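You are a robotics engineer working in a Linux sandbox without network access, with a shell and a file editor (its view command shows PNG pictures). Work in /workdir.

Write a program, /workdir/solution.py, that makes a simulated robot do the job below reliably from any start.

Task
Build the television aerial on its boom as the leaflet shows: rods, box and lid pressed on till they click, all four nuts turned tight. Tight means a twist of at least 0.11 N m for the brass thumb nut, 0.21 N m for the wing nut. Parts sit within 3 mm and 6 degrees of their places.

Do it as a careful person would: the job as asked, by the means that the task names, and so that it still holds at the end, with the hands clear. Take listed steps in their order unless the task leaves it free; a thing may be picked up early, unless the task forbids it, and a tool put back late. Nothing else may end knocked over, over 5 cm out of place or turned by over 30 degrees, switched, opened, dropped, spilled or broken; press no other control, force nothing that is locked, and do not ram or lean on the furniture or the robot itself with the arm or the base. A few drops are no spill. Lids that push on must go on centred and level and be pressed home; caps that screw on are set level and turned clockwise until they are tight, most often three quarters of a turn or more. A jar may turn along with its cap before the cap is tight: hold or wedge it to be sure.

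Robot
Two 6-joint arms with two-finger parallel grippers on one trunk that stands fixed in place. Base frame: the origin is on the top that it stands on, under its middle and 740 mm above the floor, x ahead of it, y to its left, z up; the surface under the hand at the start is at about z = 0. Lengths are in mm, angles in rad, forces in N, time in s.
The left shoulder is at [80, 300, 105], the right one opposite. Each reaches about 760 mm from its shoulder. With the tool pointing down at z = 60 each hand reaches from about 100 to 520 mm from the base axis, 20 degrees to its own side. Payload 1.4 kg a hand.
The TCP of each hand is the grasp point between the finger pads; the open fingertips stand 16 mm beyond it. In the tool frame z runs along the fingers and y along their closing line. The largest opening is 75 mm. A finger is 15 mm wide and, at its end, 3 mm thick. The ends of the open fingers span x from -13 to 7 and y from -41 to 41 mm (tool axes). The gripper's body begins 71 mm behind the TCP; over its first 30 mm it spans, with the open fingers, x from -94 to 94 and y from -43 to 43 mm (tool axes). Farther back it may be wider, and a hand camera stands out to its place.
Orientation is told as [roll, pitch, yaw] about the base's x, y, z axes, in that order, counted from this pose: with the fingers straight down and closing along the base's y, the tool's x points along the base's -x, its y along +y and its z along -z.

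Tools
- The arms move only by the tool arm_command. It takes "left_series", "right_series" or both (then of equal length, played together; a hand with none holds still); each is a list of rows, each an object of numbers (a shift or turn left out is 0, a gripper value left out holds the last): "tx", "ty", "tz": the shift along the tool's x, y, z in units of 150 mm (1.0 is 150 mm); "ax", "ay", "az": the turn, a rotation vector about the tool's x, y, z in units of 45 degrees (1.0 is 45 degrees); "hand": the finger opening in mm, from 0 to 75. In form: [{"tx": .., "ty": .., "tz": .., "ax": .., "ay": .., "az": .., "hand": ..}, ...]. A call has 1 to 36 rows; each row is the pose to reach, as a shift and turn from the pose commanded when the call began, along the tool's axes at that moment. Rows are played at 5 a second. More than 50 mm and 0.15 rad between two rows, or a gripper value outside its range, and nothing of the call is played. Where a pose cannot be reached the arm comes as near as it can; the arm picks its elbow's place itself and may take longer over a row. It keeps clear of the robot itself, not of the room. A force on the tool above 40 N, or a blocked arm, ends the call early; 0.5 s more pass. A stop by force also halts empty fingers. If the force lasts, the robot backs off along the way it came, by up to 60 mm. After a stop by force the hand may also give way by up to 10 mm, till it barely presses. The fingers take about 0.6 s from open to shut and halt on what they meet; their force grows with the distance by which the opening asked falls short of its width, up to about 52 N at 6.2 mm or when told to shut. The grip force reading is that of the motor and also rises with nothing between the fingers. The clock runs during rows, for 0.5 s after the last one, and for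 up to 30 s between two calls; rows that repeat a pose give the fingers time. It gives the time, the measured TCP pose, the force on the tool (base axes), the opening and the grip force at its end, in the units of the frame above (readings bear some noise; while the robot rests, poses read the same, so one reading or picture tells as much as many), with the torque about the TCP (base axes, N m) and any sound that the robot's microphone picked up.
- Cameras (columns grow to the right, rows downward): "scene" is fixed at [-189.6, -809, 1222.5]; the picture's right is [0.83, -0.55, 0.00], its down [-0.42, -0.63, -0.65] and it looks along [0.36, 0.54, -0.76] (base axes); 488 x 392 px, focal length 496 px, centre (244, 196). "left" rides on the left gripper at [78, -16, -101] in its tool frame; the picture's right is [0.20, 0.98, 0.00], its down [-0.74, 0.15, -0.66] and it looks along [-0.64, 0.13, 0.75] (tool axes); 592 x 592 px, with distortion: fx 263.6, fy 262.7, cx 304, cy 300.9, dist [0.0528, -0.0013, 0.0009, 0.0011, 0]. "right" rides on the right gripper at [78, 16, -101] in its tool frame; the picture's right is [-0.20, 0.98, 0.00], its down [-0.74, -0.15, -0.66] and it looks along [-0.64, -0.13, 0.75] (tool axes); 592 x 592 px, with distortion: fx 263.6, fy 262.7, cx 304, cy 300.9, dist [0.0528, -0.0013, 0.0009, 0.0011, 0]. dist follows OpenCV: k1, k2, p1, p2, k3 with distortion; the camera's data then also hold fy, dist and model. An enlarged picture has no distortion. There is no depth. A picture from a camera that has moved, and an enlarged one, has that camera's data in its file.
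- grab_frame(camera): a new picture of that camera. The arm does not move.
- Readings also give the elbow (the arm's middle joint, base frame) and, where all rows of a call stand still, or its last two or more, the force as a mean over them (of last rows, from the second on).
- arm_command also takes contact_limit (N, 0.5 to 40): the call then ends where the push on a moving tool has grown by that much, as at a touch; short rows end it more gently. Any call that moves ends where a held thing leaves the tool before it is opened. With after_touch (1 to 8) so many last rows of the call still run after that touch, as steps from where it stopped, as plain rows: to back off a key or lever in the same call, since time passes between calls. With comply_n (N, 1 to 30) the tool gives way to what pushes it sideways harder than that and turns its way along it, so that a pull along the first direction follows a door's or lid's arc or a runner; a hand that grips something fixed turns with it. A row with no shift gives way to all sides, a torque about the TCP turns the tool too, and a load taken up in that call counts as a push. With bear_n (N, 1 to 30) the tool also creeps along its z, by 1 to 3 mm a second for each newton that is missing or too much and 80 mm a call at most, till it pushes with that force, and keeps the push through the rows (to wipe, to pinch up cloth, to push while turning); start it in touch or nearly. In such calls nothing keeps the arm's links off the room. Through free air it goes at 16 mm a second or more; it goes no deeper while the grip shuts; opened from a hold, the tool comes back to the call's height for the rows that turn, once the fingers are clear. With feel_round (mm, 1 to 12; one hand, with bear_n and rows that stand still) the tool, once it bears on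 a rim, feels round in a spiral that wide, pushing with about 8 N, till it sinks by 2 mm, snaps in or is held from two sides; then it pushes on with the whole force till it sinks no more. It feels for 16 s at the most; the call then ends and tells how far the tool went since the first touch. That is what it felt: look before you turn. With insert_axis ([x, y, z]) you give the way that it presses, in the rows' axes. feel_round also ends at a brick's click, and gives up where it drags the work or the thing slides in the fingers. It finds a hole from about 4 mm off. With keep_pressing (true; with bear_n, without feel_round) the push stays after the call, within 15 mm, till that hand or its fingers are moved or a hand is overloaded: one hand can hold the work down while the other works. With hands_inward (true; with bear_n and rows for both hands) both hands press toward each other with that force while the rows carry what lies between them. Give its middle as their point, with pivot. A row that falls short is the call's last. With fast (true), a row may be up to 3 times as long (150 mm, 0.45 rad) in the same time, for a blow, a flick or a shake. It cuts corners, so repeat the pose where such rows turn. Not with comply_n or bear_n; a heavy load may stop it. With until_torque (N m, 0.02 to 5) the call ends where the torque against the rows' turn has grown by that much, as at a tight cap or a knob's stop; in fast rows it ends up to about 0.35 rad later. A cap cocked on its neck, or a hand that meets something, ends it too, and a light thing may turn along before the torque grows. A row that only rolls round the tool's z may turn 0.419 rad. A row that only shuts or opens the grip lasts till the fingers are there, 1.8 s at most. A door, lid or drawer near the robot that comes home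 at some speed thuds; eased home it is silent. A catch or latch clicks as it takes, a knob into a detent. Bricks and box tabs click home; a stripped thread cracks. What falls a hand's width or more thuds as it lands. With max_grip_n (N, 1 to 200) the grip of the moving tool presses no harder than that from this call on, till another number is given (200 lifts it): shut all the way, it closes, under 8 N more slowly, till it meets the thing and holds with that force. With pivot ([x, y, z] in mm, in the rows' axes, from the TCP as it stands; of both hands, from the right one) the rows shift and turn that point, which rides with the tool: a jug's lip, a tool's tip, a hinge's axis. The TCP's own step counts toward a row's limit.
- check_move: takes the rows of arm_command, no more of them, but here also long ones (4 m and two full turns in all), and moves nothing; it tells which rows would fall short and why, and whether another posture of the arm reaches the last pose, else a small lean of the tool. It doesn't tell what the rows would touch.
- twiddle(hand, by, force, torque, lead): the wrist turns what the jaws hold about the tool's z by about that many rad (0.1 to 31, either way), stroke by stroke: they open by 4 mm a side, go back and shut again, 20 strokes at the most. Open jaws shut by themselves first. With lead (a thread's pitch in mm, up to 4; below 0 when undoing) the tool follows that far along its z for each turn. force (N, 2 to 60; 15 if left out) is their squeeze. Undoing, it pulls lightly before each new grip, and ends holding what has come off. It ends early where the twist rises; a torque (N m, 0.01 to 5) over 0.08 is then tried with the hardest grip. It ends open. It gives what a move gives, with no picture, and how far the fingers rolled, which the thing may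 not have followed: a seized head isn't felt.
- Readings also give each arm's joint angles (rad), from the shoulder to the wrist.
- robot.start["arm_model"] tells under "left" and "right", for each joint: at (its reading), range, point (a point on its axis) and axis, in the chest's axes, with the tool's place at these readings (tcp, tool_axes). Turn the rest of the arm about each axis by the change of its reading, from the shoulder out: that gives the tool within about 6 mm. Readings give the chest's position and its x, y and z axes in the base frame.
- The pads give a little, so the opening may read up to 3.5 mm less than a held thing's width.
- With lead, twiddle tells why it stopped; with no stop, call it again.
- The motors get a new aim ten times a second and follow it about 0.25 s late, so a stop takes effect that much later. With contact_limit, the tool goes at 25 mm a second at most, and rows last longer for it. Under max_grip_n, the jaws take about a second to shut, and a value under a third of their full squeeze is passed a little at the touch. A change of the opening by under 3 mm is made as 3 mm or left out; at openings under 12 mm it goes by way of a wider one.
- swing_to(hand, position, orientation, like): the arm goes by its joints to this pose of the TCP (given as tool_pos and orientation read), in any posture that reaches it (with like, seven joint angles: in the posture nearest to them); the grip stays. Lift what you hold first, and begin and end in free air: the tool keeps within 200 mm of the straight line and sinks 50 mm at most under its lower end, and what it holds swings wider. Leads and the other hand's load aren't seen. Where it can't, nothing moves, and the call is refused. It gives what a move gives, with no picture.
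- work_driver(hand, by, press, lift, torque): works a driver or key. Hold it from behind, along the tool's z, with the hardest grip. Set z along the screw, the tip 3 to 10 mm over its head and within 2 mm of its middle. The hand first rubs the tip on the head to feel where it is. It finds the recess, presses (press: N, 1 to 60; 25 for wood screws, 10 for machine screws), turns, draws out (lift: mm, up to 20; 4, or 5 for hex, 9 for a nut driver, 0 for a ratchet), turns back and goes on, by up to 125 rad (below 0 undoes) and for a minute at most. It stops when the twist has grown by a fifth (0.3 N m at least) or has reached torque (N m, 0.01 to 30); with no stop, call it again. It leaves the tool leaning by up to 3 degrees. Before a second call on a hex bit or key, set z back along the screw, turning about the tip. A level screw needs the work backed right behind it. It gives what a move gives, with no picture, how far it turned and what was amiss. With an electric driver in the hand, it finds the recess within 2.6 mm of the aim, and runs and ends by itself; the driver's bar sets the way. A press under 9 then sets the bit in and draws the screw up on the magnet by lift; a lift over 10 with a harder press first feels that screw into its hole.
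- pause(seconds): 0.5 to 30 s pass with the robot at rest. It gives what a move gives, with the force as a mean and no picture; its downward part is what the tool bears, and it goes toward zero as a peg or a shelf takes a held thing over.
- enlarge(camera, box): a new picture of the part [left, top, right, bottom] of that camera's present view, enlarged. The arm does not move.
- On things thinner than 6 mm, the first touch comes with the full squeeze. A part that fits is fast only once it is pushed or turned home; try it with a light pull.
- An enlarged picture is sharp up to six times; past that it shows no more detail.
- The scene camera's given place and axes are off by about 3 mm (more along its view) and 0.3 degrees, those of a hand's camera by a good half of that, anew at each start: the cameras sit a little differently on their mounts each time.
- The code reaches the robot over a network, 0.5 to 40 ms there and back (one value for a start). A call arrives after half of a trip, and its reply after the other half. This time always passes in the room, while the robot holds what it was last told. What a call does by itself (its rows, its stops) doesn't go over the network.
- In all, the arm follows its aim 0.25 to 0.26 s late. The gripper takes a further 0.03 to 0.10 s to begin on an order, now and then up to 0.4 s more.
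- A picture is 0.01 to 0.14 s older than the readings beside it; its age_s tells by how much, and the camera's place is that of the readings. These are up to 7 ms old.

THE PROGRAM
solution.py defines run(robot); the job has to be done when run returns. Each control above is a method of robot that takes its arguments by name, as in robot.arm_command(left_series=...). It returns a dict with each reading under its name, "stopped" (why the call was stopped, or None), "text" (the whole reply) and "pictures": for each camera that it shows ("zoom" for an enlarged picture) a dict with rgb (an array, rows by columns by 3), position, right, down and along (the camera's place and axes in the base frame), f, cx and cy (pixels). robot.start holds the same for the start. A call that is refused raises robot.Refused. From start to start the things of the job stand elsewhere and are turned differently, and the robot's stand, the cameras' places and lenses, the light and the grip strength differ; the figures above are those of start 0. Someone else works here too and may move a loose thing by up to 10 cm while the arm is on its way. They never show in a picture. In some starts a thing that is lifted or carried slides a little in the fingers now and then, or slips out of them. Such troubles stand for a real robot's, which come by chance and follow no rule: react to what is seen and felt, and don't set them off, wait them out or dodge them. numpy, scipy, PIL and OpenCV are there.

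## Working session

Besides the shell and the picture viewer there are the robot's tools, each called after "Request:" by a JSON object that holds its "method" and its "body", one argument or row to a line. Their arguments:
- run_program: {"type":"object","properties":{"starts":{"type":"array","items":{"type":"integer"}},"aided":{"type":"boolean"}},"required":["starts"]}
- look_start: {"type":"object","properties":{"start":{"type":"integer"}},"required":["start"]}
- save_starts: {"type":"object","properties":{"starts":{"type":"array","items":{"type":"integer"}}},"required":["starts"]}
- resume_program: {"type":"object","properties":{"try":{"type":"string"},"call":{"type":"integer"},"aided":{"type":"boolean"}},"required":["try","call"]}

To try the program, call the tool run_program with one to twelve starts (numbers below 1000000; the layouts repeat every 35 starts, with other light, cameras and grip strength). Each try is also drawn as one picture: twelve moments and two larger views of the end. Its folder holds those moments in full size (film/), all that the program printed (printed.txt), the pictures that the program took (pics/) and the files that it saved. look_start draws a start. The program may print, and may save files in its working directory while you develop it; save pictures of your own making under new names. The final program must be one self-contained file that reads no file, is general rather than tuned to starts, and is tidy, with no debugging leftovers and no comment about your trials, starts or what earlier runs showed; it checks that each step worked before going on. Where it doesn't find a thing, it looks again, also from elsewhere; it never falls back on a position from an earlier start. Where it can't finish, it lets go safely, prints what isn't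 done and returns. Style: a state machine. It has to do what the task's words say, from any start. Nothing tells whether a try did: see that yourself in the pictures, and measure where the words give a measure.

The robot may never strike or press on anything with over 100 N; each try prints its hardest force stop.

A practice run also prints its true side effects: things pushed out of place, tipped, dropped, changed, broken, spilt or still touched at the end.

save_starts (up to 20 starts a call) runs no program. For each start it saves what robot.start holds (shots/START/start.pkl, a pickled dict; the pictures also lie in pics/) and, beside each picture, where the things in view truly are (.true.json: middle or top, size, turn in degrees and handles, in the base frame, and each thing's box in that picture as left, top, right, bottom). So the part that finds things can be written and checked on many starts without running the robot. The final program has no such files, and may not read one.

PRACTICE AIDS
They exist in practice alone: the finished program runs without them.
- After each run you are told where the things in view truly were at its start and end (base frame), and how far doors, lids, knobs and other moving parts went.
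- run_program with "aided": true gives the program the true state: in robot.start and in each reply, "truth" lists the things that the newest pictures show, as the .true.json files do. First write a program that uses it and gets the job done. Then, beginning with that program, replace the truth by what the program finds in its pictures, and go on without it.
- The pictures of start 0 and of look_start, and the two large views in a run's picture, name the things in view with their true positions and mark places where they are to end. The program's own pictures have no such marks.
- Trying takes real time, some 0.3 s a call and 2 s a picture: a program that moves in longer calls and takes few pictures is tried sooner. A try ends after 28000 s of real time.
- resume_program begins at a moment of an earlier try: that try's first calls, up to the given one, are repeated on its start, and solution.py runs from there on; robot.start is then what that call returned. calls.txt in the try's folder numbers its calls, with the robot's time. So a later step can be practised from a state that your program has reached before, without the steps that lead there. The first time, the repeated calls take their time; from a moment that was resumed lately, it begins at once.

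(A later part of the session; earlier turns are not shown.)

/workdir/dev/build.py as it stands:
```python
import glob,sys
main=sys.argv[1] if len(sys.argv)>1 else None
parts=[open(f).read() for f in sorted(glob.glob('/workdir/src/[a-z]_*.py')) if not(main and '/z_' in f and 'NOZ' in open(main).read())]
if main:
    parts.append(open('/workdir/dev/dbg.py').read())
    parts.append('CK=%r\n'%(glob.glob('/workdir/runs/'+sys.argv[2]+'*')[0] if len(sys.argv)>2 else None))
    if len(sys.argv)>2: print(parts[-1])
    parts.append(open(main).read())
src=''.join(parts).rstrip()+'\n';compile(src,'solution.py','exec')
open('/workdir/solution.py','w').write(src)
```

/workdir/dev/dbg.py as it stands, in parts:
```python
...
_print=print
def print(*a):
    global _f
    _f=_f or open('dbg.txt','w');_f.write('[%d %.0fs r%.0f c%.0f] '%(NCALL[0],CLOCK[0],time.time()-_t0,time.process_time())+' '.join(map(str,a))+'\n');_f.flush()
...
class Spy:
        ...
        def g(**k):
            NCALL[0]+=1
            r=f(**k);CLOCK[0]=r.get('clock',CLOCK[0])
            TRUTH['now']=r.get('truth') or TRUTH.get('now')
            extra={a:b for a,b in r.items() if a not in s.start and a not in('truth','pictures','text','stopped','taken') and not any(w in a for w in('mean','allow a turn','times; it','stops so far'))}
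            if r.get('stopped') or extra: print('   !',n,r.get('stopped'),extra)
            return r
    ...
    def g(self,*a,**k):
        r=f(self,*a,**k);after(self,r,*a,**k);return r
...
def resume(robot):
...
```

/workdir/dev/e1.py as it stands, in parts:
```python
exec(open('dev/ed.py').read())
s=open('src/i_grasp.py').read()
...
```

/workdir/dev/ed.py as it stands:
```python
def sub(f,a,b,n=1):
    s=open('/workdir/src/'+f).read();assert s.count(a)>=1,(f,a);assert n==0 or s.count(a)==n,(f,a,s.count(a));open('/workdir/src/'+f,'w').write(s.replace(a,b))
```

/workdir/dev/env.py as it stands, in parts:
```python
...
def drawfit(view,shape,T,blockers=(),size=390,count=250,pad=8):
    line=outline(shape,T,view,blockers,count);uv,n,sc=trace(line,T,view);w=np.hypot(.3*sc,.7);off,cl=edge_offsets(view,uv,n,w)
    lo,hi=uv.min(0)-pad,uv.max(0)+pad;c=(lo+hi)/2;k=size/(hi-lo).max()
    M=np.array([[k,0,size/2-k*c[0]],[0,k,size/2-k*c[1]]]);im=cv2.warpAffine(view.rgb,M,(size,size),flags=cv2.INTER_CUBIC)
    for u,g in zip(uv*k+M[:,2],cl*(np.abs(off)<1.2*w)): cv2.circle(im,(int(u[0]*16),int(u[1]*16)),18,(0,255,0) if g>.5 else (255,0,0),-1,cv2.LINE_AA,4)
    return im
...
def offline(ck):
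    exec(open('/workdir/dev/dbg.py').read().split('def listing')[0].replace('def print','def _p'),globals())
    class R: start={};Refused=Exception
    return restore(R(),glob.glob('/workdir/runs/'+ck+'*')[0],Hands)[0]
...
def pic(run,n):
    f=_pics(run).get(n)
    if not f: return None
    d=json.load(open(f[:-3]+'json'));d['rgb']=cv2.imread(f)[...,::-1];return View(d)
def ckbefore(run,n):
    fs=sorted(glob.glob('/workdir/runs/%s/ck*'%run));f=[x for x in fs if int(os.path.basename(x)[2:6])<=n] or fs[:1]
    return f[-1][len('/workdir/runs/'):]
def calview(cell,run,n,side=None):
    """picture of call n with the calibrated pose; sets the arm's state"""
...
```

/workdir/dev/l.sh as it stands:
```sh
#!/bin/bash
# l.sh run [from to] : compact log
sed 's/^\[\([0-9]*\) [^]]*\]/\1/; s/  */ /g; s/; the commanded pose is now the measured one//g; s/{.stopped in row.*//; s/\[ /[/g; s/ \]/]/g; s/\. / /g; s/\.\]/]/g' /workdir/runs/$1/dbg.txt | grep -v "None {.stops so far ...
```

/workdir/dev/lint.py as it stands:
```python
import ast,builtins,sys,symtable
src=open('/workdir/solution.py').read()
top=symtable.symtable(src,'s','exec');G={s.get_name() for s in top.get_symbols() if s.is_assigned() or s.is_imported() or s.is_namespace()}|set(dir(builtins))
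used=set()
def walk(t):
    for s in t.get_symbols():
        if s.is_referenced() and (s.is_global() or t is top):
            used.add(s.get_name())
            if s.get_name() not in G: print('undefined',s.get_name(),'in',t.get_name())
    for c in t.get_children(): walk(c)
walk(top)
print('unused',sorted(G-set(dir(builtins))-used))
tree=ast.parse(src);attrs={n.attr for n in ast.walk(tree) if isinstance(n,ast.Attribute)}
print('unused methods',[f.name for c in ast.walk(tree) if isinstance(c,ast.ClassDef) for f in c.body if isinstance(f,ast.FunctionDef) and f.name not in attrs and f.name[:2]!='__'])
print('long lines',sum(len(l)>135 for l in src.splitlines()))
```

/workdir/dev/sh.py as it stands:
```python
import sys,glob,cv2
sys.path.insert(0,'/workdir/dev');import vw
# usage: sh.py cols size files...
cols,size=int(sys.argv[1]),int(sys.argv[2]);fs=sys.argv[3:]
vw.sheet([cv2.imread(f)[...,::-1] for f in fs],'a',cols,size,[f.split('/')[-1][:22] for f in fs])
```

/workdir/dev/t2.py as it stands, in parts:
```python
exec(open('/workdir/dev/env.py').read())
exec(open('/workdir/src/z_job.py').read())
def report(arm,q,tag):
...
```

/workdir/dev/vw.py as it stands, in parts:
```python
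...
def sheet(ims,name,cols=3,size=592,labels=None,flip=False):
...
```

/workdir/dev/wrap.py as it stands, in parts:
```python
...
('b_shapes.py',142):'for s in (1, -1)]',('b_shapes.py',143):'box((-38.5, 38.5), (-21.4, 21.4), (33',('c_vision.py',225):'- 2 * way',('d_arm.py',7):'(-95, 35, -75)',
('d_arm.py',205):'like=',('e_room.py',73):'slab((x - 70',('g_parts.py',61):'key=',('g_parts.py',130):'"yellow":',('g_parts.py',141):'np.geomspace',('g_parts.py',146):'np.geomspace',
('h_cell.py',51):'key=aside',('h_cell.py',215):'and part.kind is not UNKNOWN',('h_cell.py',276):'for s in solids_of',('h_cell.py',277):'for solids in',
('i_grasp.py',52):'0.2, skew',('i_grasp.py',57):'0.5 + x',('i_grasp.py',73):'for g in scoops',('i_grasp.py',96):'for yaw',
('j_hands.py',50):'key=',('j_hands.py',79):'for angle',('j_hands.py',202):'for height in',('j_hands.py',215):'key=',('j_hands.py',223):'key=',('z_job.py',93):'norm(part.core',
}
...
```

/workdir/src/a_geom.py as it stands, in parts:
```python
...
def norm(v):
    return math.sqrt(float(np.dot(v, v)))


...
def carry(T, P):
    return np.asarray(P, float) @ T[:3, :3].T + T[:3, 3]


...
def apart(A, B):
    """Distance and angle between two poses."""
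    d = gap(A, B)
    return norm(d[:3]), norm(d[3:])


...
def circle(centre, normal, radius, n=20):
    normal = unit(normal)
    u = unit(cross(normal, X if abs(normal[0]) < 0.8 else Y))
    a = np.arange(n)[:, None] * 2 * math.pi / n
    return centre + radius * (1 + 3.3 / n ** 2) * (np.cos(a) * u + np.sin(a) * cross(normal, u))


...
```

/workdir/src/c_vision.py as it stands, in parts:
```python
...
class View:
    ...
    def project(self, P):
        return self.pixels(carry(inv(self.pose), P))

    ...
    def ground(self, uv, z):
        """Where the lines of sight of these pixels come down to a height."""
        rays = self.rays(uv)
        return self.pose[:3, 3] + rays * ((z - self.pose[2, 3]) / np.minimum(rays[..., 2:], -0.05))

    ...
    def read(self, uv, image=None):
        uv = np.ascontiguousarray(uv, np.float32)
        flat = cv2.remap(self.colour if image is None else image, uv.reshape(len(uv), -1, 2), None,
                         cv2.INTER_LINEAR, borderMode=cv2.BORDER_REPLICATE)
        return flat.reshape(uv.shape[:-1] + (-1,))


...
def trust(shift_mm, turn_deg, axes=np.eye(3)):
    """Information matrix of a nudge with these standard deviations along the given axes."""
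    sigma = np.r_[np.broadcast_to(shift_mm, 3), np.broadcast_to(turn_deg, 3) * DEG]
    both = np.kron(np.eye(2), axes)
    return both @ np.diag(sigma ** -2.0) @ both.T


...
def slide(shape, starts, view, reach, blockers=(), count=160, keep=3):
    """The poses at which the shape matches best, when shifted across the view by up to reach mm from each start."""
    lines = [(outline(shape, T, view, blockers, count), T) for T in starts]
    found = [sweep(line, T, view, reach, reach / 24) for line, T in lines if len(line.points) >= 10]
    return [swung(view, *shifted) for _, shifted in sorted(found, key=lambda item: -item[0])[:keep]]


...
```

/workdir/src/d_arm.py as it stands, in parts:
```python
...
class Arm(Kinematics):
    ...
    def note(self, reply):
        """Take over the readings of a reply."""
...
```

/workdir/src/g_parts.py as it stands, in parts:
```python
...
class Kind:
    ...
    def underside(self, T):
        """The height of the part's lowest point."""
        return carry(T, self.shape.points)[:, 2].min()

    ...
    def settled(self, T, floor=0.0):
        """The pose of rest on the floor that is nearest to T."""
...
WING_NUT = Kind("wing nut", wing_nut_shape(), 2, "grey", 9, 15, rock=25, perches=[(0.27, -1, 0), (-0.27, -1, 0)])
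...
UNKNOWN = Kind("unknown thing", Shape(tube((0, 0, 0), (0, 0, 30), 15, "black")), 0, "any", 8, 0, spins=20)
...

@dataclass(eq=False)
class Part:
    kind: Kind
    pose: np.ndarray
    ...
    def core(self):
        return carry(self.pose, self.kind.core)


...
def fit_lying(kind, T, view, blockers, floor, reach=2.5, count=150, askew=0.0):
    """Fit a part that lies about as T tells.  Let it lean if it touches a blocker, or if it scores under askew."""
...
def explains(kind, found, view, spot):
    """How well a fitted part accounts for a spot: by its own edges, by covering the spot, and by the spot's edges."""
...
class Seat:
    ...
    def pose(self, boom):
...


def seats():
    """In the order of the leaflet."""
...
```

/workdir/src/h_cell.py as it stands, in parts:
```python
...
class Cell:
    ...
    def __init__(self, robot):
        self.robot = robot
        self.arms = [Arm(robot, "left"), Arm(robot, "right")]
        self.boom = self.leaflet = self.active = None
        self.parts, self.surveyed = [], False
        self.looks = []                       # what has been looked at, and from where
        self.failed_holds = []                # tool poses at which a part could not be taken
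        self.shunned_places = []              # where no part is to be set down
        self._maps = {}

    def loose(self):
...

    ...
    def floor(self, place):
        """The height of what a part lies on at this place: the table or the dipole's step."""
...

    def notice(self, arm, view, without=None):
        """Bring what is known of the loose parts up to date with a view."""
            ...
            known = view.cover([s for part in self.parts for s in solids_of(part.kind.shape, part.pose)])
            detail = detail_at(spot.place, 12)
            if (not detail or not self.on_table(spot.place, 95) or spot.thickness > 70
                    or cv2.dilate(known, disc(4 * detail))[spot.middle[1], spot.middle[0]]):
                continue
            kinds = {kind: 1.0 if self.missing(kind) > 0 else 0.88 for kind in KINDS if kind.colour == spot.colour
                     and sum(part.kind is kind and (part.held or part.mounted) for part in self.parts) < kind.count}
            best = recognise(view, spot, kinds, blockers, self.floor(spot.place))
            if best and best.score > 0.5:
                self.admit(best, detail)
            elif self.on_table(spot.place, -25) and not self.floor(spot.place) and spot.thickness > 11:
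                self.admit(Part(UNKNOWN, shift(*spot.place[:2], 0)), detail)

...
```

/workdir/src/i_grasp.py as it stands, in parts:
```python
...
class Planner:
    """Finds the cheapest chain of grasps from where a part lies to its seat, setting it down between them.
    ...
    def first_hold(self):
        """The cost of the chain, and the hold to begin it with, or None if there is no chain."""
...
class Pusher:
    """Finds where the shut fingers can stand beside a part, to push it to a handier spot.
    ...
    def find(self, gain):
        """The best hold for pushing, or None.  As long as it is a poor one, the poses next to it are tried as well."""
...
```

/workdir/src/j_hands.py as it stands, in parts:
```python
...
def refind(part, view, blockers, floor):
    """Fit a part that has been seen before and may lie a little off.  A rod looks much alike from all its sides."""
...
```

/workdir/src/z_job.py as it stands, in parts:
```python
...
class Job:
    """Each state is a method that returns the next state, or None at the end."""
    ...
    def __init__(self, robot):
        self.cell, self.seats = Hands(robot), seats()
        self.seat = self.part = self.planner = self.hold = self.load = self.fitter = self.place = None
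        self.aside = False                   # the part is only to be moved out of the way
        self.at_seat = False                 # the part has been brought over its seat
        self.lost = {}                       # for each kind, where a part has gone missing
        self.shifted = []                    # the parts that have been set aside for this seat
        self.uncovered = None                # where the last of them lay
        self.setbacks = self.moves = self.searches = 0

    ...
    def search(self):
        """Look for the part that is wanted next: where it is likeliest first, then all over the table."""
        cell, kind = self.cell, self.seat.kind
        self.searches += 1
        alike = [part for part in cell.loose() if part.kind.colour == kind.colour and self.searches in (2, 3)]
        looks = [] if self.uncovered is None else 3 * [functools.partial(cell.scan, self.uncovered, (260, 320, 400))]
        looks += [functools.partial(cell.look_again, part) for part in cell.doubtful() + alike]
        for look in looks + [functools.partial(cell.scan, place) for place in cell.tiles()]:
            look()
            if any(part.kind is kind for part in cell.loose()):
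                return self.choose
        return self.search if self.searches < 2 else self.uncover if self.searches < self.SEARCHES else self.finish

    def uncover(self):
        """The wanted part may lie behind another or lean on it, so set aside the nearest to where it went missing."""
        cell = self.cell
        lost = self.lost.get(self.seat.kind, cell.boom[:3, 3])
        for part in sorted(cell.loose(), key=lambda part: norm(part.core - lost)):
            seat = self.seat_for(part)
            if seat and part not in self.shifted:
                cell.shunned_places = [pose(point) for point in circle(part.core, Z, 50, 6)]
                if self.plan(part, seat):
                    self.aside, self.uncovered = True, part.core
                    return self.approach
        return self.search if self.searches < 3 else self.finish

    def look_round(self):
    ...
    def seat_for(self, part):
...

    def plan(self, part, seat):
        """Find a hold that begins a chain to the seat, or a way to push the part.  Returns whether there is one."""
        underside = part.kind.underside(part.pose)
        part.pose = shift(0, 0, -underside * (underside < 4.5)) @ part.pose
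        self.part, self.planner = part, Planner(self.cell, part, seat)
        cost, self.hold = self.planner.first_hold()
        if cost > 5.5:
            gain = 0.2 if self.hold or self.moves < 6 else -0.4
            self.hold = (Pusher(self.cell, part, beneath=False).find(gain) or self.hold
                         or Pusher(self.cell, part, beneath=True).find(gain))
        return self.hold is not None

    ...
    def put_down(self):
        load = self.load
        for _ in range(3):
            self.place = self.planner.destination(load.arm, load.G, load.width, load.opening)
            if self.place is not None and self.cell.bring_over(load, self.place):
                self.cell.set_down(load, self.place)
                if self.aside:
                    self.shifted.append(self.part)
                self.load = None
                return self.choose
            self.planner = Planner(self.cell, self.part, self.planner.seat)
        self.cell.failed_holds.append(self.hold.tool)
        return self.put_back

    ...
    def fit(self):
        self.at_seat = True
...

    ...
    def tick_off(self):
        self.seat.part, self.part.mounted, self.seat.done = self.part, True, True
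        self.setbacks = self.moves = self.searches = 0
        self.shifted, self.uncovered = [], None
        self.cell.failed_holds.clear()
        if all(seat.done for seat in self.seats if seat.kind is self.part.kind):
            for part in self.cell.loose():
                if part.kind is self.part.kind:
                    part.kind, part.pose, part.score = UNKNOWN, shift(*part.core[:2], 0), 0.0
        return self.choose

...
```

View /workdir/v/a.jpg

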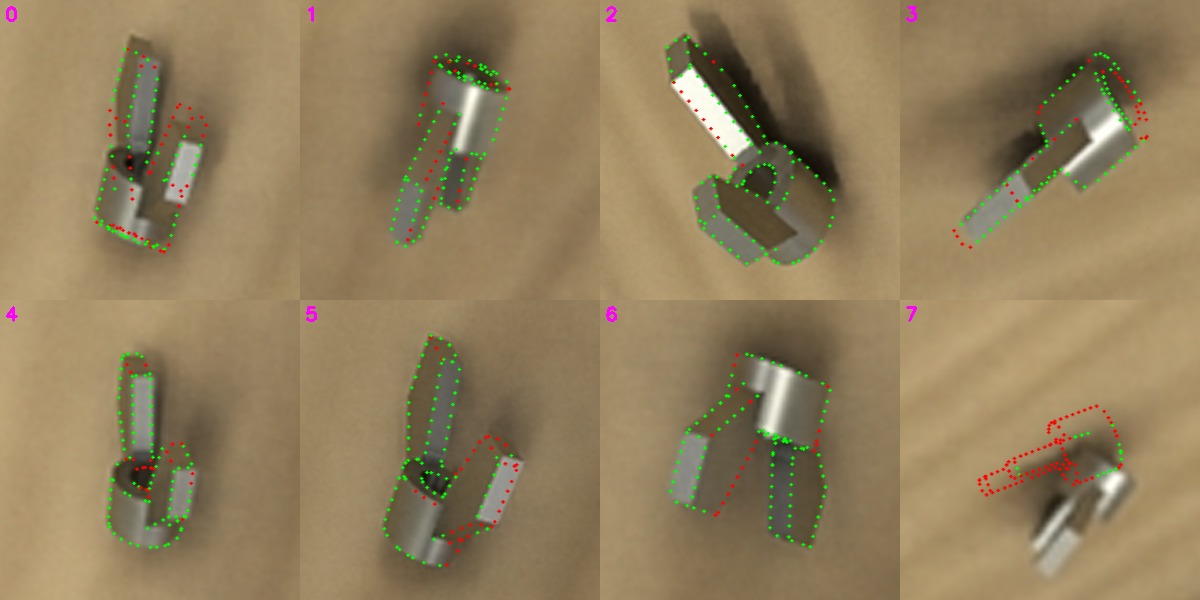

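```bash
cd /workdir; export OMP_NUM_THREADS=1 OPENBLAS_NUM_THREADS=1; cat > /tmp/e.py <<'EOF'
exec(open('dev/ed.py').read())
sub('g_parts.py','''@dataclass(eq=False)
class Seat:
''','''def recognise_any_way(view, spot, kind, blockers, floor):
    """Fit a part of this kind to a spot, whichever way up: one that has fallen may come to stand on an edge."""
    def standing(T):
        height = carry(T, kind.core)[2] + floor - kind.underside(T)
        return pose(view.ground(view.project(carry(T, kind.core)), height) - carry(T, kind.core)) @ T

    turns = Rotation.random(900, random_state=len(spot.pixels)).as_matrix()
    starts = [standing(pose(spot.place, R) @ pose(-kind.core)) for R in turns]
    parts = []
    for T in slide(kind.shape, starts, view, kind.spread, blockers, 70, keep=20):
        for spreads in (np.geomspace(2.5, 0.6, 6), np.geomspace(1, 0.3, 4)):
            found = fit(kind.shape, standing(T), [view], trust((8, 8, view.height_doubt), 20), blockers, spreads,
                        count=150)
            T = found.pose
        parts.append(Part(kind, T, explains(kind, found, view, spot)))
    return max(parts, key=lambda part: part.score, default=None)


@dataclass(eq=False)
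class Seat:
''')
sub('h_cell.py','''            if best and best.score > 0.5:
''','''            if self.sought in kinds and not (best and best.score > 0.5) and spot.thickness > 10 and detail > 1.2:
                best = recognise_any_way(view, spot, self.sought, blockers, self.floor(spot.place))
            if best and best.score > 0.5:
''')
sub('h_cell.py','''        self.looks = []                       # what has been looked at, and from where
''','''        self.sought = None                    # the kind of part that is being searched for
        self.looks = []                       # what has been looked at, and from where
''')
sub('z_job.py','''        self.shifted = []                    # the parts that have been set aside for this seat
        self.uncovered = None                # where the last of them lay
''','''        self.hideouts = []                   # the places of the parts that may hide it, the likeliest first
''')
sub('z_job.py','''        cell, kind = self.cell, self.seat.kind
        self.searches += 1
        alike = [part for part in cell.loose() if part.kind.colour == kind.colour and self.searches in (2, 3)]
        looks = [] if self.uncovered is None else 3 * [functools.partial(cell.scan, self.uncovered, (260, 320, 400))]
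''','''        cell, kind = self.cell, self.seat.kind
        cell.sought, self.searches = kind, self.searches + 1
        alike = [part for part in cell.loose() if part.kind.colour == kind.colour and self.searches in (2, 3)]
        looks = [functools.partial(cell.scan, place, (240, 300, 400)) for place in 3 * self.hideouts[:1]]
''')
s=open('src/z_job.py').read()
a=s.index('''        lost = self.lost.get(self.seat.kind''');b=s.index('''        return self.search if self.searches < 3''')
s=s[:a]+'''        lost = self.lost.get(self.seat.kind, cell.boom[:3, 3])
        self.hideouts = self.hideouts or sorted((part.core for part in cell.loose()), key=lambda p: norm(p - lost))
        while self.hideouts:
            cell.shunned_places = [pose(point) for point in circle(self.hideouts[0], Z, 50, 6)]
            for part in [part for part in cell.loose() if norm(part.core - self.hideouts[0]) < 25]:
                if self.seat_for(part) and self.plan(part, self.seat_for(part)):
                    self.aside = True
                    return self.approach
            del self.hideouts[0]
'''+s[b:]
open('src/z_job.py','w').write(s)
sub('z_job.py','''                if self.aside:
                    self.shifted.append(self.part)
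''','')
sub('z_job.py','''        self.shifted, self.uncovered = [], None
''','''        self.hideouts, self.cell.sought = [], None
''')
EOF
python /tmp/e.py; python dev/build.py; python dev/lint.py
cat > /tmp/c.py <<'EOF'
exec(open('/workdir/dev/env.py').read())
R='056_start132'
ims=[]
for n in (1376,1392,1395,1398,1416,1419,1437,1440,1506,1625,1673,1775,1851,1940,1299,1314,1099,1568,1571,1500,1839):
    cell=offline(ckbefore(R,n));cell.sought=WING_NUT
    cell.parts=[p for p in cell.parts if p.kind is not UNKNOWN]
    res=[]
    for side in('left','right'):
        v,arm=calview(cell,R,n,side);res.append((abs(apart(pic(R,n).pose,v.pose)[0]),side))
    v,arm=calview(cell,R,n,'left' if n not in(1568,1571) else 'right');arm.opening=75 if n!=1376 else 60;v.height_doubt=arm.height_doubt
    before=list(cell.parts);t=time.time();cell.notice(arm,v)
    new=[p for p in cell.parts if p not in before]
    print(n,'%.1fs'%(time.time()-t),[(p.kind.name,round(p.score,2),p.core.round().tolist(),p.pose[2,:3].round(2).tolist(),round(p.detail,1)) for p in new])
    for p in new:
        if p.kind is WING_NUT: ims.append(drawfit(v,p.kind.shape,p.pose,size=220,count=150,pad=14))
sheet(ims,'a',6,220)
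EOF
python /tmp/c.py
```

```text
unused ['run']
unused methods []
long lines 0
1376 2.9s [('wing nut', np.float64(0.51), [513.0, 396.0, 8.0], [0.68, -0.59, 0.43], np.float64(1.5))]
1392 2.8s [('wing nut', np.float64(0.64), [511.0, 397.0, 9.0], [-0.69, 0.56, 0.45], np.float64(1.7))]
1395 3.5s [('wing nut', np.float64(0.5), [512.0, 396.0, 9.0], [-0.69, 0.58, 0.45], np.float64(1.3))]
1398 1.5s [('unknown thing', 0.0, [504.0, 398.0, 8.0], [0.0, 0.0, 1.0], np.float64(1.1)), ('unknown thing', 0.0, [358.0, 522.0, 8.0], [0.0, 0.0, 1.0], np.float64(1.1))]
1416 0.7s []
1419 0.9s [('unknown thing', 0.0, [503.0, 402.0, 8.0], [0.0, 0.0, 1.0], np.float64(1.0))]
1437 2.7s [('wing nut', np.float64(0.69), [512.0, 398.0, 9.0], [-0.68, 0.57, 0.46], np.float64(1.6))]
1440 0.9s [('unknown thing', 0.0, [502.0, 388.0, 8.0], [0.0, 0.0, 1.0], np.float64(1.1))]
1506 2.8s [('unknown thing', 0.0, [509.0, 413.0, 8.0], [0.0, 0.0, 1.0], np.float64(1.7))]
1625 2.6s [('wing nut', np.float64(0.72), [511.0, 398.0, 6.0], [0.68, -0.58, 0.44], np.float64(2.9))]
1673 0.8s []
1775 2.5s [('wing nut', np.float64(0.72), [512.0, 398.0, 9.0], [0.69, -0.56, 0.46], np.float64(1.6))]
1851 0.1s []
1940 2.7s []
1299 8.4s [('unknown thing', 0.0, [246.0, 675.0, 8.0], [0.0, 0.0, 1.0], np.float64(2.3)), ('unknown thing', 0.0, [280.0, 702.0, 8.0], [0.0, 0.0, 1.0], np.float64(2.3)), ('unknown thing', 0.0, [298.0, 717.0, 8.0], [0.0, 0.0, 1.0], np.float64(2.3))]
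1314 0.9s [('unknown thing', 0.0, [295.0, 718.0, 8.0], [0.0, 0.0, 1.0], np.float64(1.0))]
1099 10.0s [('unknown thing', 0.0, [504.0, 434.0, 8.0], [0.0, 0.0, 1.0], np.float64(1.4)), ('unknown thing', 0.0, [623.0, 477.0, 8.0], [0.0, 0.0, 1.0], np.float64(1.3)), ('unknown thing', 0.0, [469.0, 647.0, 8.0], [0.0, 0.0, 1.0], np.float64(0.9)), ('unknown thing', 0.0, [373.0, 636.0, 8.0], [0.0, 0.0, 1.0], np.float64(0.9)), ('unknown thing', 0.0, [346.0, 631.0, 8.0], [0.0, 0.0, 1.0], np.float64(0.9)), ('unknown thing', 0.0, [369.0, 353.0, 8.0], [0.0, 0.0, 1.0], np.float64(1.6))]
1568 7.9s [('unknown thing', 0.0, [431.0, -168.0, 8.0], [0.0, 0.0, 1.0], np.float64(2.0)), ('unknown thing', 0.0, [331.0, -212.0, 8.0], [0.0, 0.0, 1.0], np.float64(2.2))]
1571 21.9s [('unknown thing', 0.0, [546.0, -131.0, 8.0], [0.0, 0.0, 1.0], np.float64(1.7)), ('unknown thing', 0.0, [490.0, -139.0, 8.0], [0.0, 0.0, 1.0], np.float64(2.1)), ('unknown thing', 0.0, [531.0, -13.0, 8.0], [0.0, 0.0, 1.0], np.float64(2.0)), ('unknown thing', 0.0, [454.0, -158.0, 8.0], [0.0, 0.0, 1.0], np.float64(2.5)), ('unknown thing', 0.0, [434.0, -98.0, 8.0], [0.0, 0.0, 1.0], np.float64(3.0)), ('unknown thing', 0.0, [528.0, -83.0, 8.0], [0.0, 0.0, 1.0], np.float64(1.9)), ('unknown thing', 0.0, [424.0, -73.0, 8.0], [0.0, 0.0, 1.0], np.float64(3.3))]
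1500 1.6s [('reflector', np.float64(0.59), [320.0, 745.0, 8.0], [0.0, -1.0, -0.0], np.float64(0.9)), ('unknown thing', 0.0, [100.0, 464.0, 8.0], [0.0, 0.0, 1.0], np.float64(0.9))]
1839 1.8s [('unknown thing', 0.0, [251.0, 688.0, 8.0], [0.0, 0.0, 1.0], np.float64(0.9)), ('unknown thing', 0.0, [190.0, 615.0, 8.0], [0.0, 0.0, 1.0], np.float64(1.1))]
```

View /workdir/v/a.jpg

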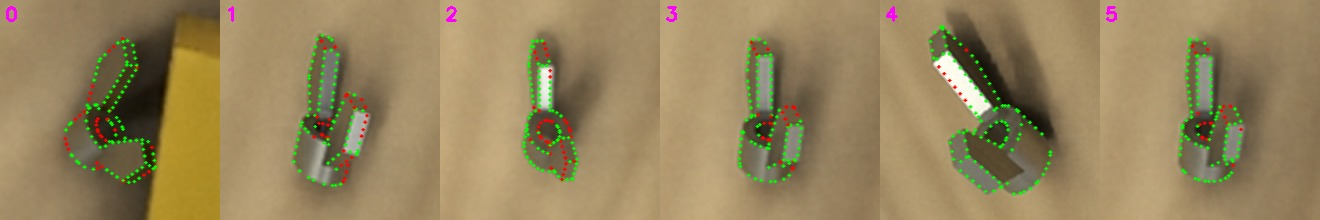

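```bash
cd /workdir; export OMP_NUM_THREADS=1 OPENBLAS_NUM_THREADS=1; sed -n 385,437p src/i_grasp.py; cat > /tmp/c.py <<'EOF'
exec(open('/workdir/dev/env.py').read());exec(open('/workdir/src/z_job.py').read())
R='056_start132'
cell=offline(R+'/ck1389_search');cell.sought=WING_NUT
cell.parts=[p for p in cell.parts if p.kind is not UNKNOWN]
v,arm=calview(cell,R,1392,'left');arm.opening=75;cell.notice(arm,v)
nut=next(p for p in cell.loose() if p.kind is WING_NUT);S=seats()
t=time.time();c,h=Planner(cell,nut,S[3]).first_hold();print(c,h and (h.arm.side,h.grasp.width,h.tool[:3,:3].round(2)),time.time()-t)
for gain in (0.2,-0.4):
    h=Pusher(cell,nut,False).find(gain);print(gain,h and (h.arm.side,h.tool[:3,3],h.way,h.cost))
for n in (1395,1398,1416,1419,1437,1440,1506,1625,1673,1851,1940):
    v,arm=calview(cell,R,n,'left');v.height_doubt=arm.height_doubt
    f=refind(nut,v,[],0);g=fit_lying(nut.kind,nut.pose,v,[],0,3.5,askew=0.55);print(n,'%.2f'%f.score,f.pose[2,:3].round(2),'%.2f'%g.score,g.pose[2,:3].round(2))
EOF
python /tmp/c.py; head -2 runs/056_start132/calls.txt; wc -l runs/056_start132/calls.txt
```

```text
        """Tool poses, drawn at random, with the fingertips near the part."""
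        swing, lean, roll = self.dice.uniform((-1, 0, -1.9), (1, 1.1, 1.9), (count, 3)).T
        heading = math.atan2(*(self.balance - arm.base)[1::-1])
        T = np.tile(np.eye(4), (count, 1, 1))
        T[:, :3, :3] = turns_about(2, heading + swing) @ turns_about(1, -lean) @ turns_about(2, roll) @ DOWN
        T[:, :3, 3] = self.dice.choice(self.skin, count) + self.dice.normal(0, 9, (count, 3)) - TIP * T[:, :3, 2]
        return T

    def varied(self, tool, count=400):
        """Tool poses, drawn at random, that differ a little from this one."""
        return np.array([nudge(tool, d) for d in self.dice.normal(0, (5, 5, 0, 0.06, 0.06, 0.06), (count, 6))])

    def stands(self, around, T):
        """Those of the poses at which the fingertips can be set down beside the part; and their costs."""
        T[:, 2, 3] -= self.wide_body.clearance(self.tips, T) - 0.5
        costs = access_cost(around, self.access(T), 0) + np.arccos(-T[:, 2, 2]) / 2 + self.cell.mistrust(T)
        T, costs = T[costs < np.inf], costs[costs < np.inf]
        free = self.wide_body.clearance(self.tips, self.access(T)).min(0) >= (0 if self.beneath else -np.inf)
        return T[free], costs[free]

    def depth(self, T, way):
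        """How far below its top the fingers catch the part."""
        return -self.body.clearance(self.tips, pose(18 * unit(way)) @ T)

    def slip_cost(self, T, way):
        """The risk that the part does not follow: least where the fingers catch it low, in line with its middle."""
        ends, depth = T[:, :3, 3] + TIP * T[:, :3, 2], self.depth(T, way)
        aside = np.abs((ends - self.balance) @ cross(Z, unit(way))) / (3 + 0.5 * self.part.kind.spread)
        return np.where(depth > 0.5, 6 / np.maximum(depth, 4) + np.maximum(5 - depth, 0), np.inf) + aside

    def improve(self, best, around, tools, ways):
        """The best hold for pushing, of the one so far and those at these poses."""
        T, costs = self.stands(around, tools)
        for way in ways if len(T) else ():
            totals = costs + self.slip_cost(T, way) + self.badness(way)
            few = [i for i in np.argsort(totals)[:12] if totals[i] < (best.cost if best else np.inf)]
            passed = np.concatenate([self.access(pose(share * way) @ T[few]) for share in (0.25, 0.5, 0.75, 1)])
            for i, cost in zip(few, access_cost(around, passed, 0)):
                if totals[i] + cost < (best.cost if best else np.inf):
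                    off = -35 * T[i, :3, 2] if self.beneath else max(25, self.skin[:, 2].max() + 8) * Z
                    best = Hold(around.arm, None, T[i], 0, totals[i] + cost, way, off)
        return best

    def find(self, gain):
        """The best hold for pushing, or None.  As long as it is a poor one, the poses next to it are tried as well."""
        best, ways = None, self.ways(gain)
        for draws, around in itertools.product(range(25), self.around):
            if not ways or best and best.cost < 4 and draws > 2:
                break
            best = self.improve(best, around, self.scattered(around.arm), ways)
            if best and best.cost > 4 and best.arm is around.arm:
                best = self.improve(best, around, self.varied(best.tool), ways)
        return best if best and self.depth(best.tool, best.way) > 4 else None
inf None 0.5342090129852295
0.2 None
-0.4 ('left', array([528.78, 396.39,  18.22]), array([-35.,   0.,   0.]), np.float64(0.3776248697042069))
1395 0.64 [-0.68  0.58  0.45] 0.59 [-0.68  0.58  0.45]
1398 0.59 [-0.46  0.79  0.41] 0.55 [-0.67  0.59  0.46]
1416 0.65 [-0.63  0.57  0.53] 0.50 [-0.69  0.47  0.55]
1419 0.59 [-0.58  0.63  0.52] 0.58 [-0.58  0.63  0.52]
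1437 0.79 [-0.68  0.57  0.45] 0.74 [-0.68  0.57  0.46]
1440 0.41 [-0.26  0.96  0.  ] 0.55 [-0.58  0.49  0.65]
1506 0.54 [-0.61  0.56  0.57] 0.61 [-0.58  0.54  0.61]
1625 0.90 [-0.68  0.58  0.45] 0.58 [-0.57  0.71  0.41]
1673 0.48 [-0.47  0.58  0.67] 0.21 [-0.26  0.96  0.  ]
1851 0.76 [-0.68  0.58  0.45] 0.76 [-0.68  0.57  0.45]
1940 0.74 [-0.69  0.58  0.44] 0.32 [-0.6   0.68  0.43]
1 0.8 s swing_to
2 4.3 s arm_command
2027 runs/056_start132/calls.txt
```

```bash
cd /workdir; cat > /tmp/e.py <<'EOF'
exec(open('dev/ed.py').read())
sub('z_job.py','''            gain = 0.2 if self.hold or self.moves < 6 else -0.4
''','''            askew = apart(part.pose, part.kind.settled(part.pose))[1] > 0.3
            gain = 0.2 if self.hold or self.moves < 6 and not askew else -0.4
''')
EOF
python /tmp/e.py; python dev/build.py; python dev/lint.py
cat > dev/mu.py <<'EOF'
class Enough(BaseException): pass
def run(robot):
    robot=Spy(robot);now=robot.start
    job,state=resume(robot);NCALL[0]=811;cell=job.cell;cell.active=None
    for a in cell.arms: a.note(now);a.aim=a.motors.copy();a.hand=a.opening;a.aim_known=False
    job.lost[WING_NUT]=np.array([420,480,60.]);job.searches=1
    f=Job.choose
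    def choose(self):
        if sum(s.done for s in self.seats)>=4 or NCALL[0]>1700: raise Enough()
        return f(self)
    Job.choose=choose
    try: job.run(job.choose)
    except Enough: pass
    except Exception:
        print(traceback.format_exc());raise
    _print('done',sum(s.done for s in job.seats),'of 19; cpu %.0f'%time.process_time())
EOF
python dev/build.py dev/mu.py 056_start132/ck1063_choose; ls runs/056_start132/start.pkl
```

```text
unused ['run']
unused methods []
long lines 0
CK='/workdir/runs/056_start132/ck1063_choose_.pkl'

runs/056_start132/start.pkl
```

Request:
{"method": "resume_program", "body": {
  "try": "054_start132",
  "call": 811
}}

```text
start 132: the program ran to its end; ended at 2757 s after 612 calls; force stops 0; side effects: none; picture: runs/057_start132/film.png
truly, at the start (base frame, mm): folded dipole middle [432.0, 565.0, 15.0], turned -74.0 degrees; matching board middle [179.0, 419.0, 7.0], turned -125.0 degrees; mast clamp block middle [550.0, 744.0, 11.0], turned -20.0 degrees; mast clamp strap middle [657.0, 571.0, 8.0], turned -20.0 degrees; short aerial rod middle [167.0, -164.0, 8.0], turned 121.0 degrees; short aerial rod middle [450.0, -260.0, 8.0], turned -113.0 degrees; short aerial rod middle [490.0, -46.0, 8.0], turned 8.0 degrees; short aerial rod middle [75.0, 92.0, 8.0], turned -178.0 degrees; short aerial rod middle [674.0, -84.0, 8.0], turned 71.0 degrees; short aerial rod middle [351.0, -130.0, 8.0], turned 68.0 degrees; short aerial rod middle [187.0, 205.0, 8.0], turned 49.0 degrees; short aerial rod middle [466.0, 114.0, 8.0], turned 2.0 degrees; long reflector rod middle [314.0, 752.0, 8.0], turned 131.0 degrees; junction box base middle [674.0, 492.0, 19.0], turned 68.0 degrees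; brass thumb nut middle [279.0, 505.0, 9.0], turned 167.0 degrees; brass thumb nut middle [234.0, 10.0, 9.0], turned -103.0 degrees
truly, at the end (base frame, mm): folded dipole middle [201.0, 510.0, 11.0], turned -59.0 degrees; matching board middle [179.0, 419.0, 7.0], turned -125.0 degrees; mast clamp block middle [331.0, 457.0, 42.0], turned 90.0 degrees; mast clamp strap middle [331.0, 457.0, 61.0], turned 90.0 degrees; short aerial rod middle [450.0, -260.0, 8.0], turned -113.0 degrees; short aerial rod middle [490.0, -46.0, 8.0], turned 8.0 degrees; short aerial rod middle [75.0, 92.0, 8.0], turned -178.0 degrees; short aerial rod middle [674.0, -84.0, 8.0], turned 71.0 degrees; short aerial rod middle [351.0, -130.0, 8.0], turned 68.0 degrees; short aerial rod middle [187.0, 205.0, 8.0], turned 49.0 degrees; short aerial rod middle [466.0, 114.0, 8.0], turned 2.0 degrees; long reflector rod middle [314.0, 752.0, 8.0], turned 131.0 degrees; junction box base middle [674.0, 492.0, 19.0], turned 68.0 degrees; brass thumb nut middle [279.0, 505.0, 9.0], turned 167.0 degrees; brass thumb nut middle [234.0, 10.0, 9.0], turned -103.0 degrees; junction box lid middle [267.0, 630.0, 18.0], turned -119.0 degrees
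done 4 of 19; cpu 96
```

```bash
cd /workdir; W=130 dev/l.sh 057_start132 | grep -E "^[0-9]+ (> (search|uncover|look_round|put_down|push|fit|screw|tick_off|recover)|[a-z_]+: |notice.*wing|chain|push|tighten|at_seat)" | cut -c1-130 | head -50; python dev/build.py; python dev/lint.py; sed -n '/def search/,/def seat_for/p' solution.py; cd runs/057_start132/pics; python /workdir/dev/sh.py 3 400 $(ls *.png | sort -n | tail -3)
```

```text
811 > search 
917 > uncover 
917 chain dipole [428 577 14] tilt 1 cost 0.29 left w 13.8 z [0.15 0.02 -0.99] M
921 pick: a pose is out of reach
921 > recover dipole
921 > look_round dipole
924 > search dipole
1039 > uncover dipole
1039 chain dipole [428 578 15] tilt 4 cost 1.23 left w 13.8 z [0.26 0.07 -0.96] M
1063 > put_down dipole
1070 > search dipole
1150 > uncover dipole
1150 chain lid [472 387 22] tilt 90 cost 5.69 left w 35 z [0.31 -0.41 -0.86] 
1154 > search lid
1239 > uncover lid
1239 chain lid [475 389 18] tilt 0 cost 0.14 left w 43 z [-0.01 -0.01 -1] M
1248 > put_down lid
1259 > search lid
1262 notice +wing nut[501 391 6] 0.68 -unknown thing[517 382 8]
1262 chain wing nut [501 391 6] tilt 109 cost 2.80 left w 30 z [0.11 0.58 -0.81] 
1278 > put_down wing nut
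1285 chain wing nut [472 268 9] tilt 0 cost 0.10 left w 30 z [0 0 -1] M
1296 > fit wing nut
1329 > screw wing nut
1420 tighten 0.39 [0.16, 0.2, 0.18, 0.24, 0.26, 0.29, 0.31, 0.29, 0.39, 0.36, 0.41]
1423 at_seat [-0.4 0.6 -0.4 -0.7 -0.4 -160.3] [0.39, 0.28, 0.34, 0.34]
1423 > tick_off wing nut
unused ['run']
unused methods []
long lines 0
    def search(self):
        """Look for the part that is wanted next: where it is likeliest first, then all over the table."""
        cell, kind = self.cell, self.seat.kind
        cell.sought, self.searches = kind, self.searches + 1
        alike = [part for part in cell.loose() if part.kind.colour == kind.colour and self.searches in (2, 3)]
        looks = [functools.partial(cell.scan, place, (240, 300, 400)) for place in 3 * self.hideouts[:1]]
        looks += [functools.partial(cell.look_again, part) for part in cell.doubtful() + alike]
        for look in looks + [functools.partial(cell.scan, place) for place in cell.tiles()]:
            look()
            if any(part.kind is kind for part in cell.loose()):
                return self.choose
        return self.search if self.searches < 2 else self.uncover if self.searches < self.SEARCHES else self.finish

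    def uncover(self):
        """The wanted part may lie behind another or lean on it, so set aside the nearest to where it went missing."""
        cell = self.cell
        lost = self.lost.get(self.seat.kind, cell.boom[:3, 3])
        self.hideouts = self.hideouts or sorted((part.core for part in cell.loose()), key=lambda p: norm(p - lost))
        while self.hideouts:
            cell.shunned_places = [pose(point) for point in circle(self.hideouts[0], Z, 50, 6)]
            for part in [part for part in cell.loose() if norm(part.core - self.hideouts[0]) < 25]:
                if self.seat_for(part) and self.plan(part, self.seat_for(part)):
                    self.aside = True
                    return self.approach
            del self.hideouts[0]
        return self.search if self.searches < 3 else self.finish

    def look_round(self):
        """Look for a part round the place where it was last known to be."""
        cell, part = self.cell, self.part
        cell.forget(part)
        for offset in ((0, 0, 0), (0, 0, 0), (90, 0, 0), (-90, 0, 0), (0, 100, 0), (0, -100, 0)):
            if cell.missing(part.kind) > 0:
                cell.scan(part.core + offset, (260, 320, 400))
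        if cell.missing(part.kind) > 0:
            self.lost.setdefault(part.kind, part.core)
        return self.choose

    # Bringing a part to its seat

    def choose(self):
        cell = self.cell
        waiting = [seat for seat in self.seats if not seat.done]
        self.moves += 1
        if not waiting or self.moves > self.MOVES:
            return self.finish
        self.seat, self.at_seat = waiting[0], False
        if self.seat.part:
            return self.check_seat
        fitting = [part for part in cell.loose() if part.kind is self.seat.kind]
        if not fitting:
            return self.search
        fitting.sort(key=lambda part: (part is not self.part, part.score < 0.6,
                                       norm(part.core - self.seat.pose(cell.boom)[:3, 3])))
        in_the_way = cell.lying_at(self.seat) if self.moves < self.MOVES / 2 else []
        for part in in_the_way + fitting + cell.neighbours(fitting[0])[:3] * (self.moves > 2):
            seat = self.seat_for(part)
            if seat and self.plan(part, seat):
                self.aside = seat is not self.seat or any(other is not part for other in in_the_way)
                return self.approach
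        self.part = fitting[0]
        return self.look_round

    def seat_for(self, part):
```

View /workdir/v/a.jpg

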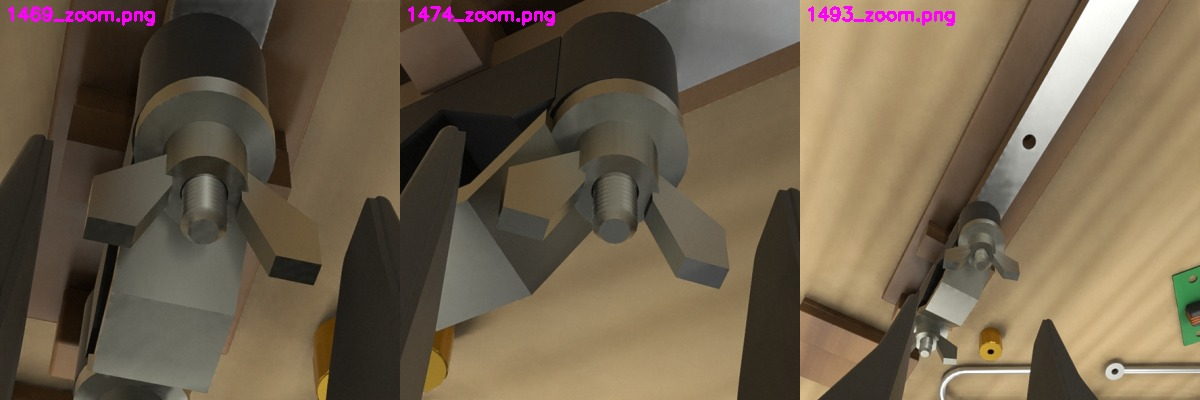

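```bash
cd /workdir; python dev/build.py; python dev/lint.py; python -c "import solution"; grep -c "dev harness\|pickle\|open(" solution.py; rm -rf src_bak10; cp -r src src_bak10; md5sum solution.py; ls runs | sed 's/.*start//' | sort -n | uniq | tr '\n' ' '
```

```text
unused ['run']
unused methods []
long lines 0
0
9000e8318a759fcf4e0e071d4b41c74f  solution.py
0 1 2 3 4 5 6 7 8 9 10 11 12 13 14 15 16 17 18 19 20 21 22 23 24 25 26 27 28 29 30 31 32 33 34 37 39 40 42 49 50 51 54 57 58 70 71 72 73 74 75 76 78 79 80 81 82 83 84 86 87 88 125 126 129 130 131 132 133 134 135 
```

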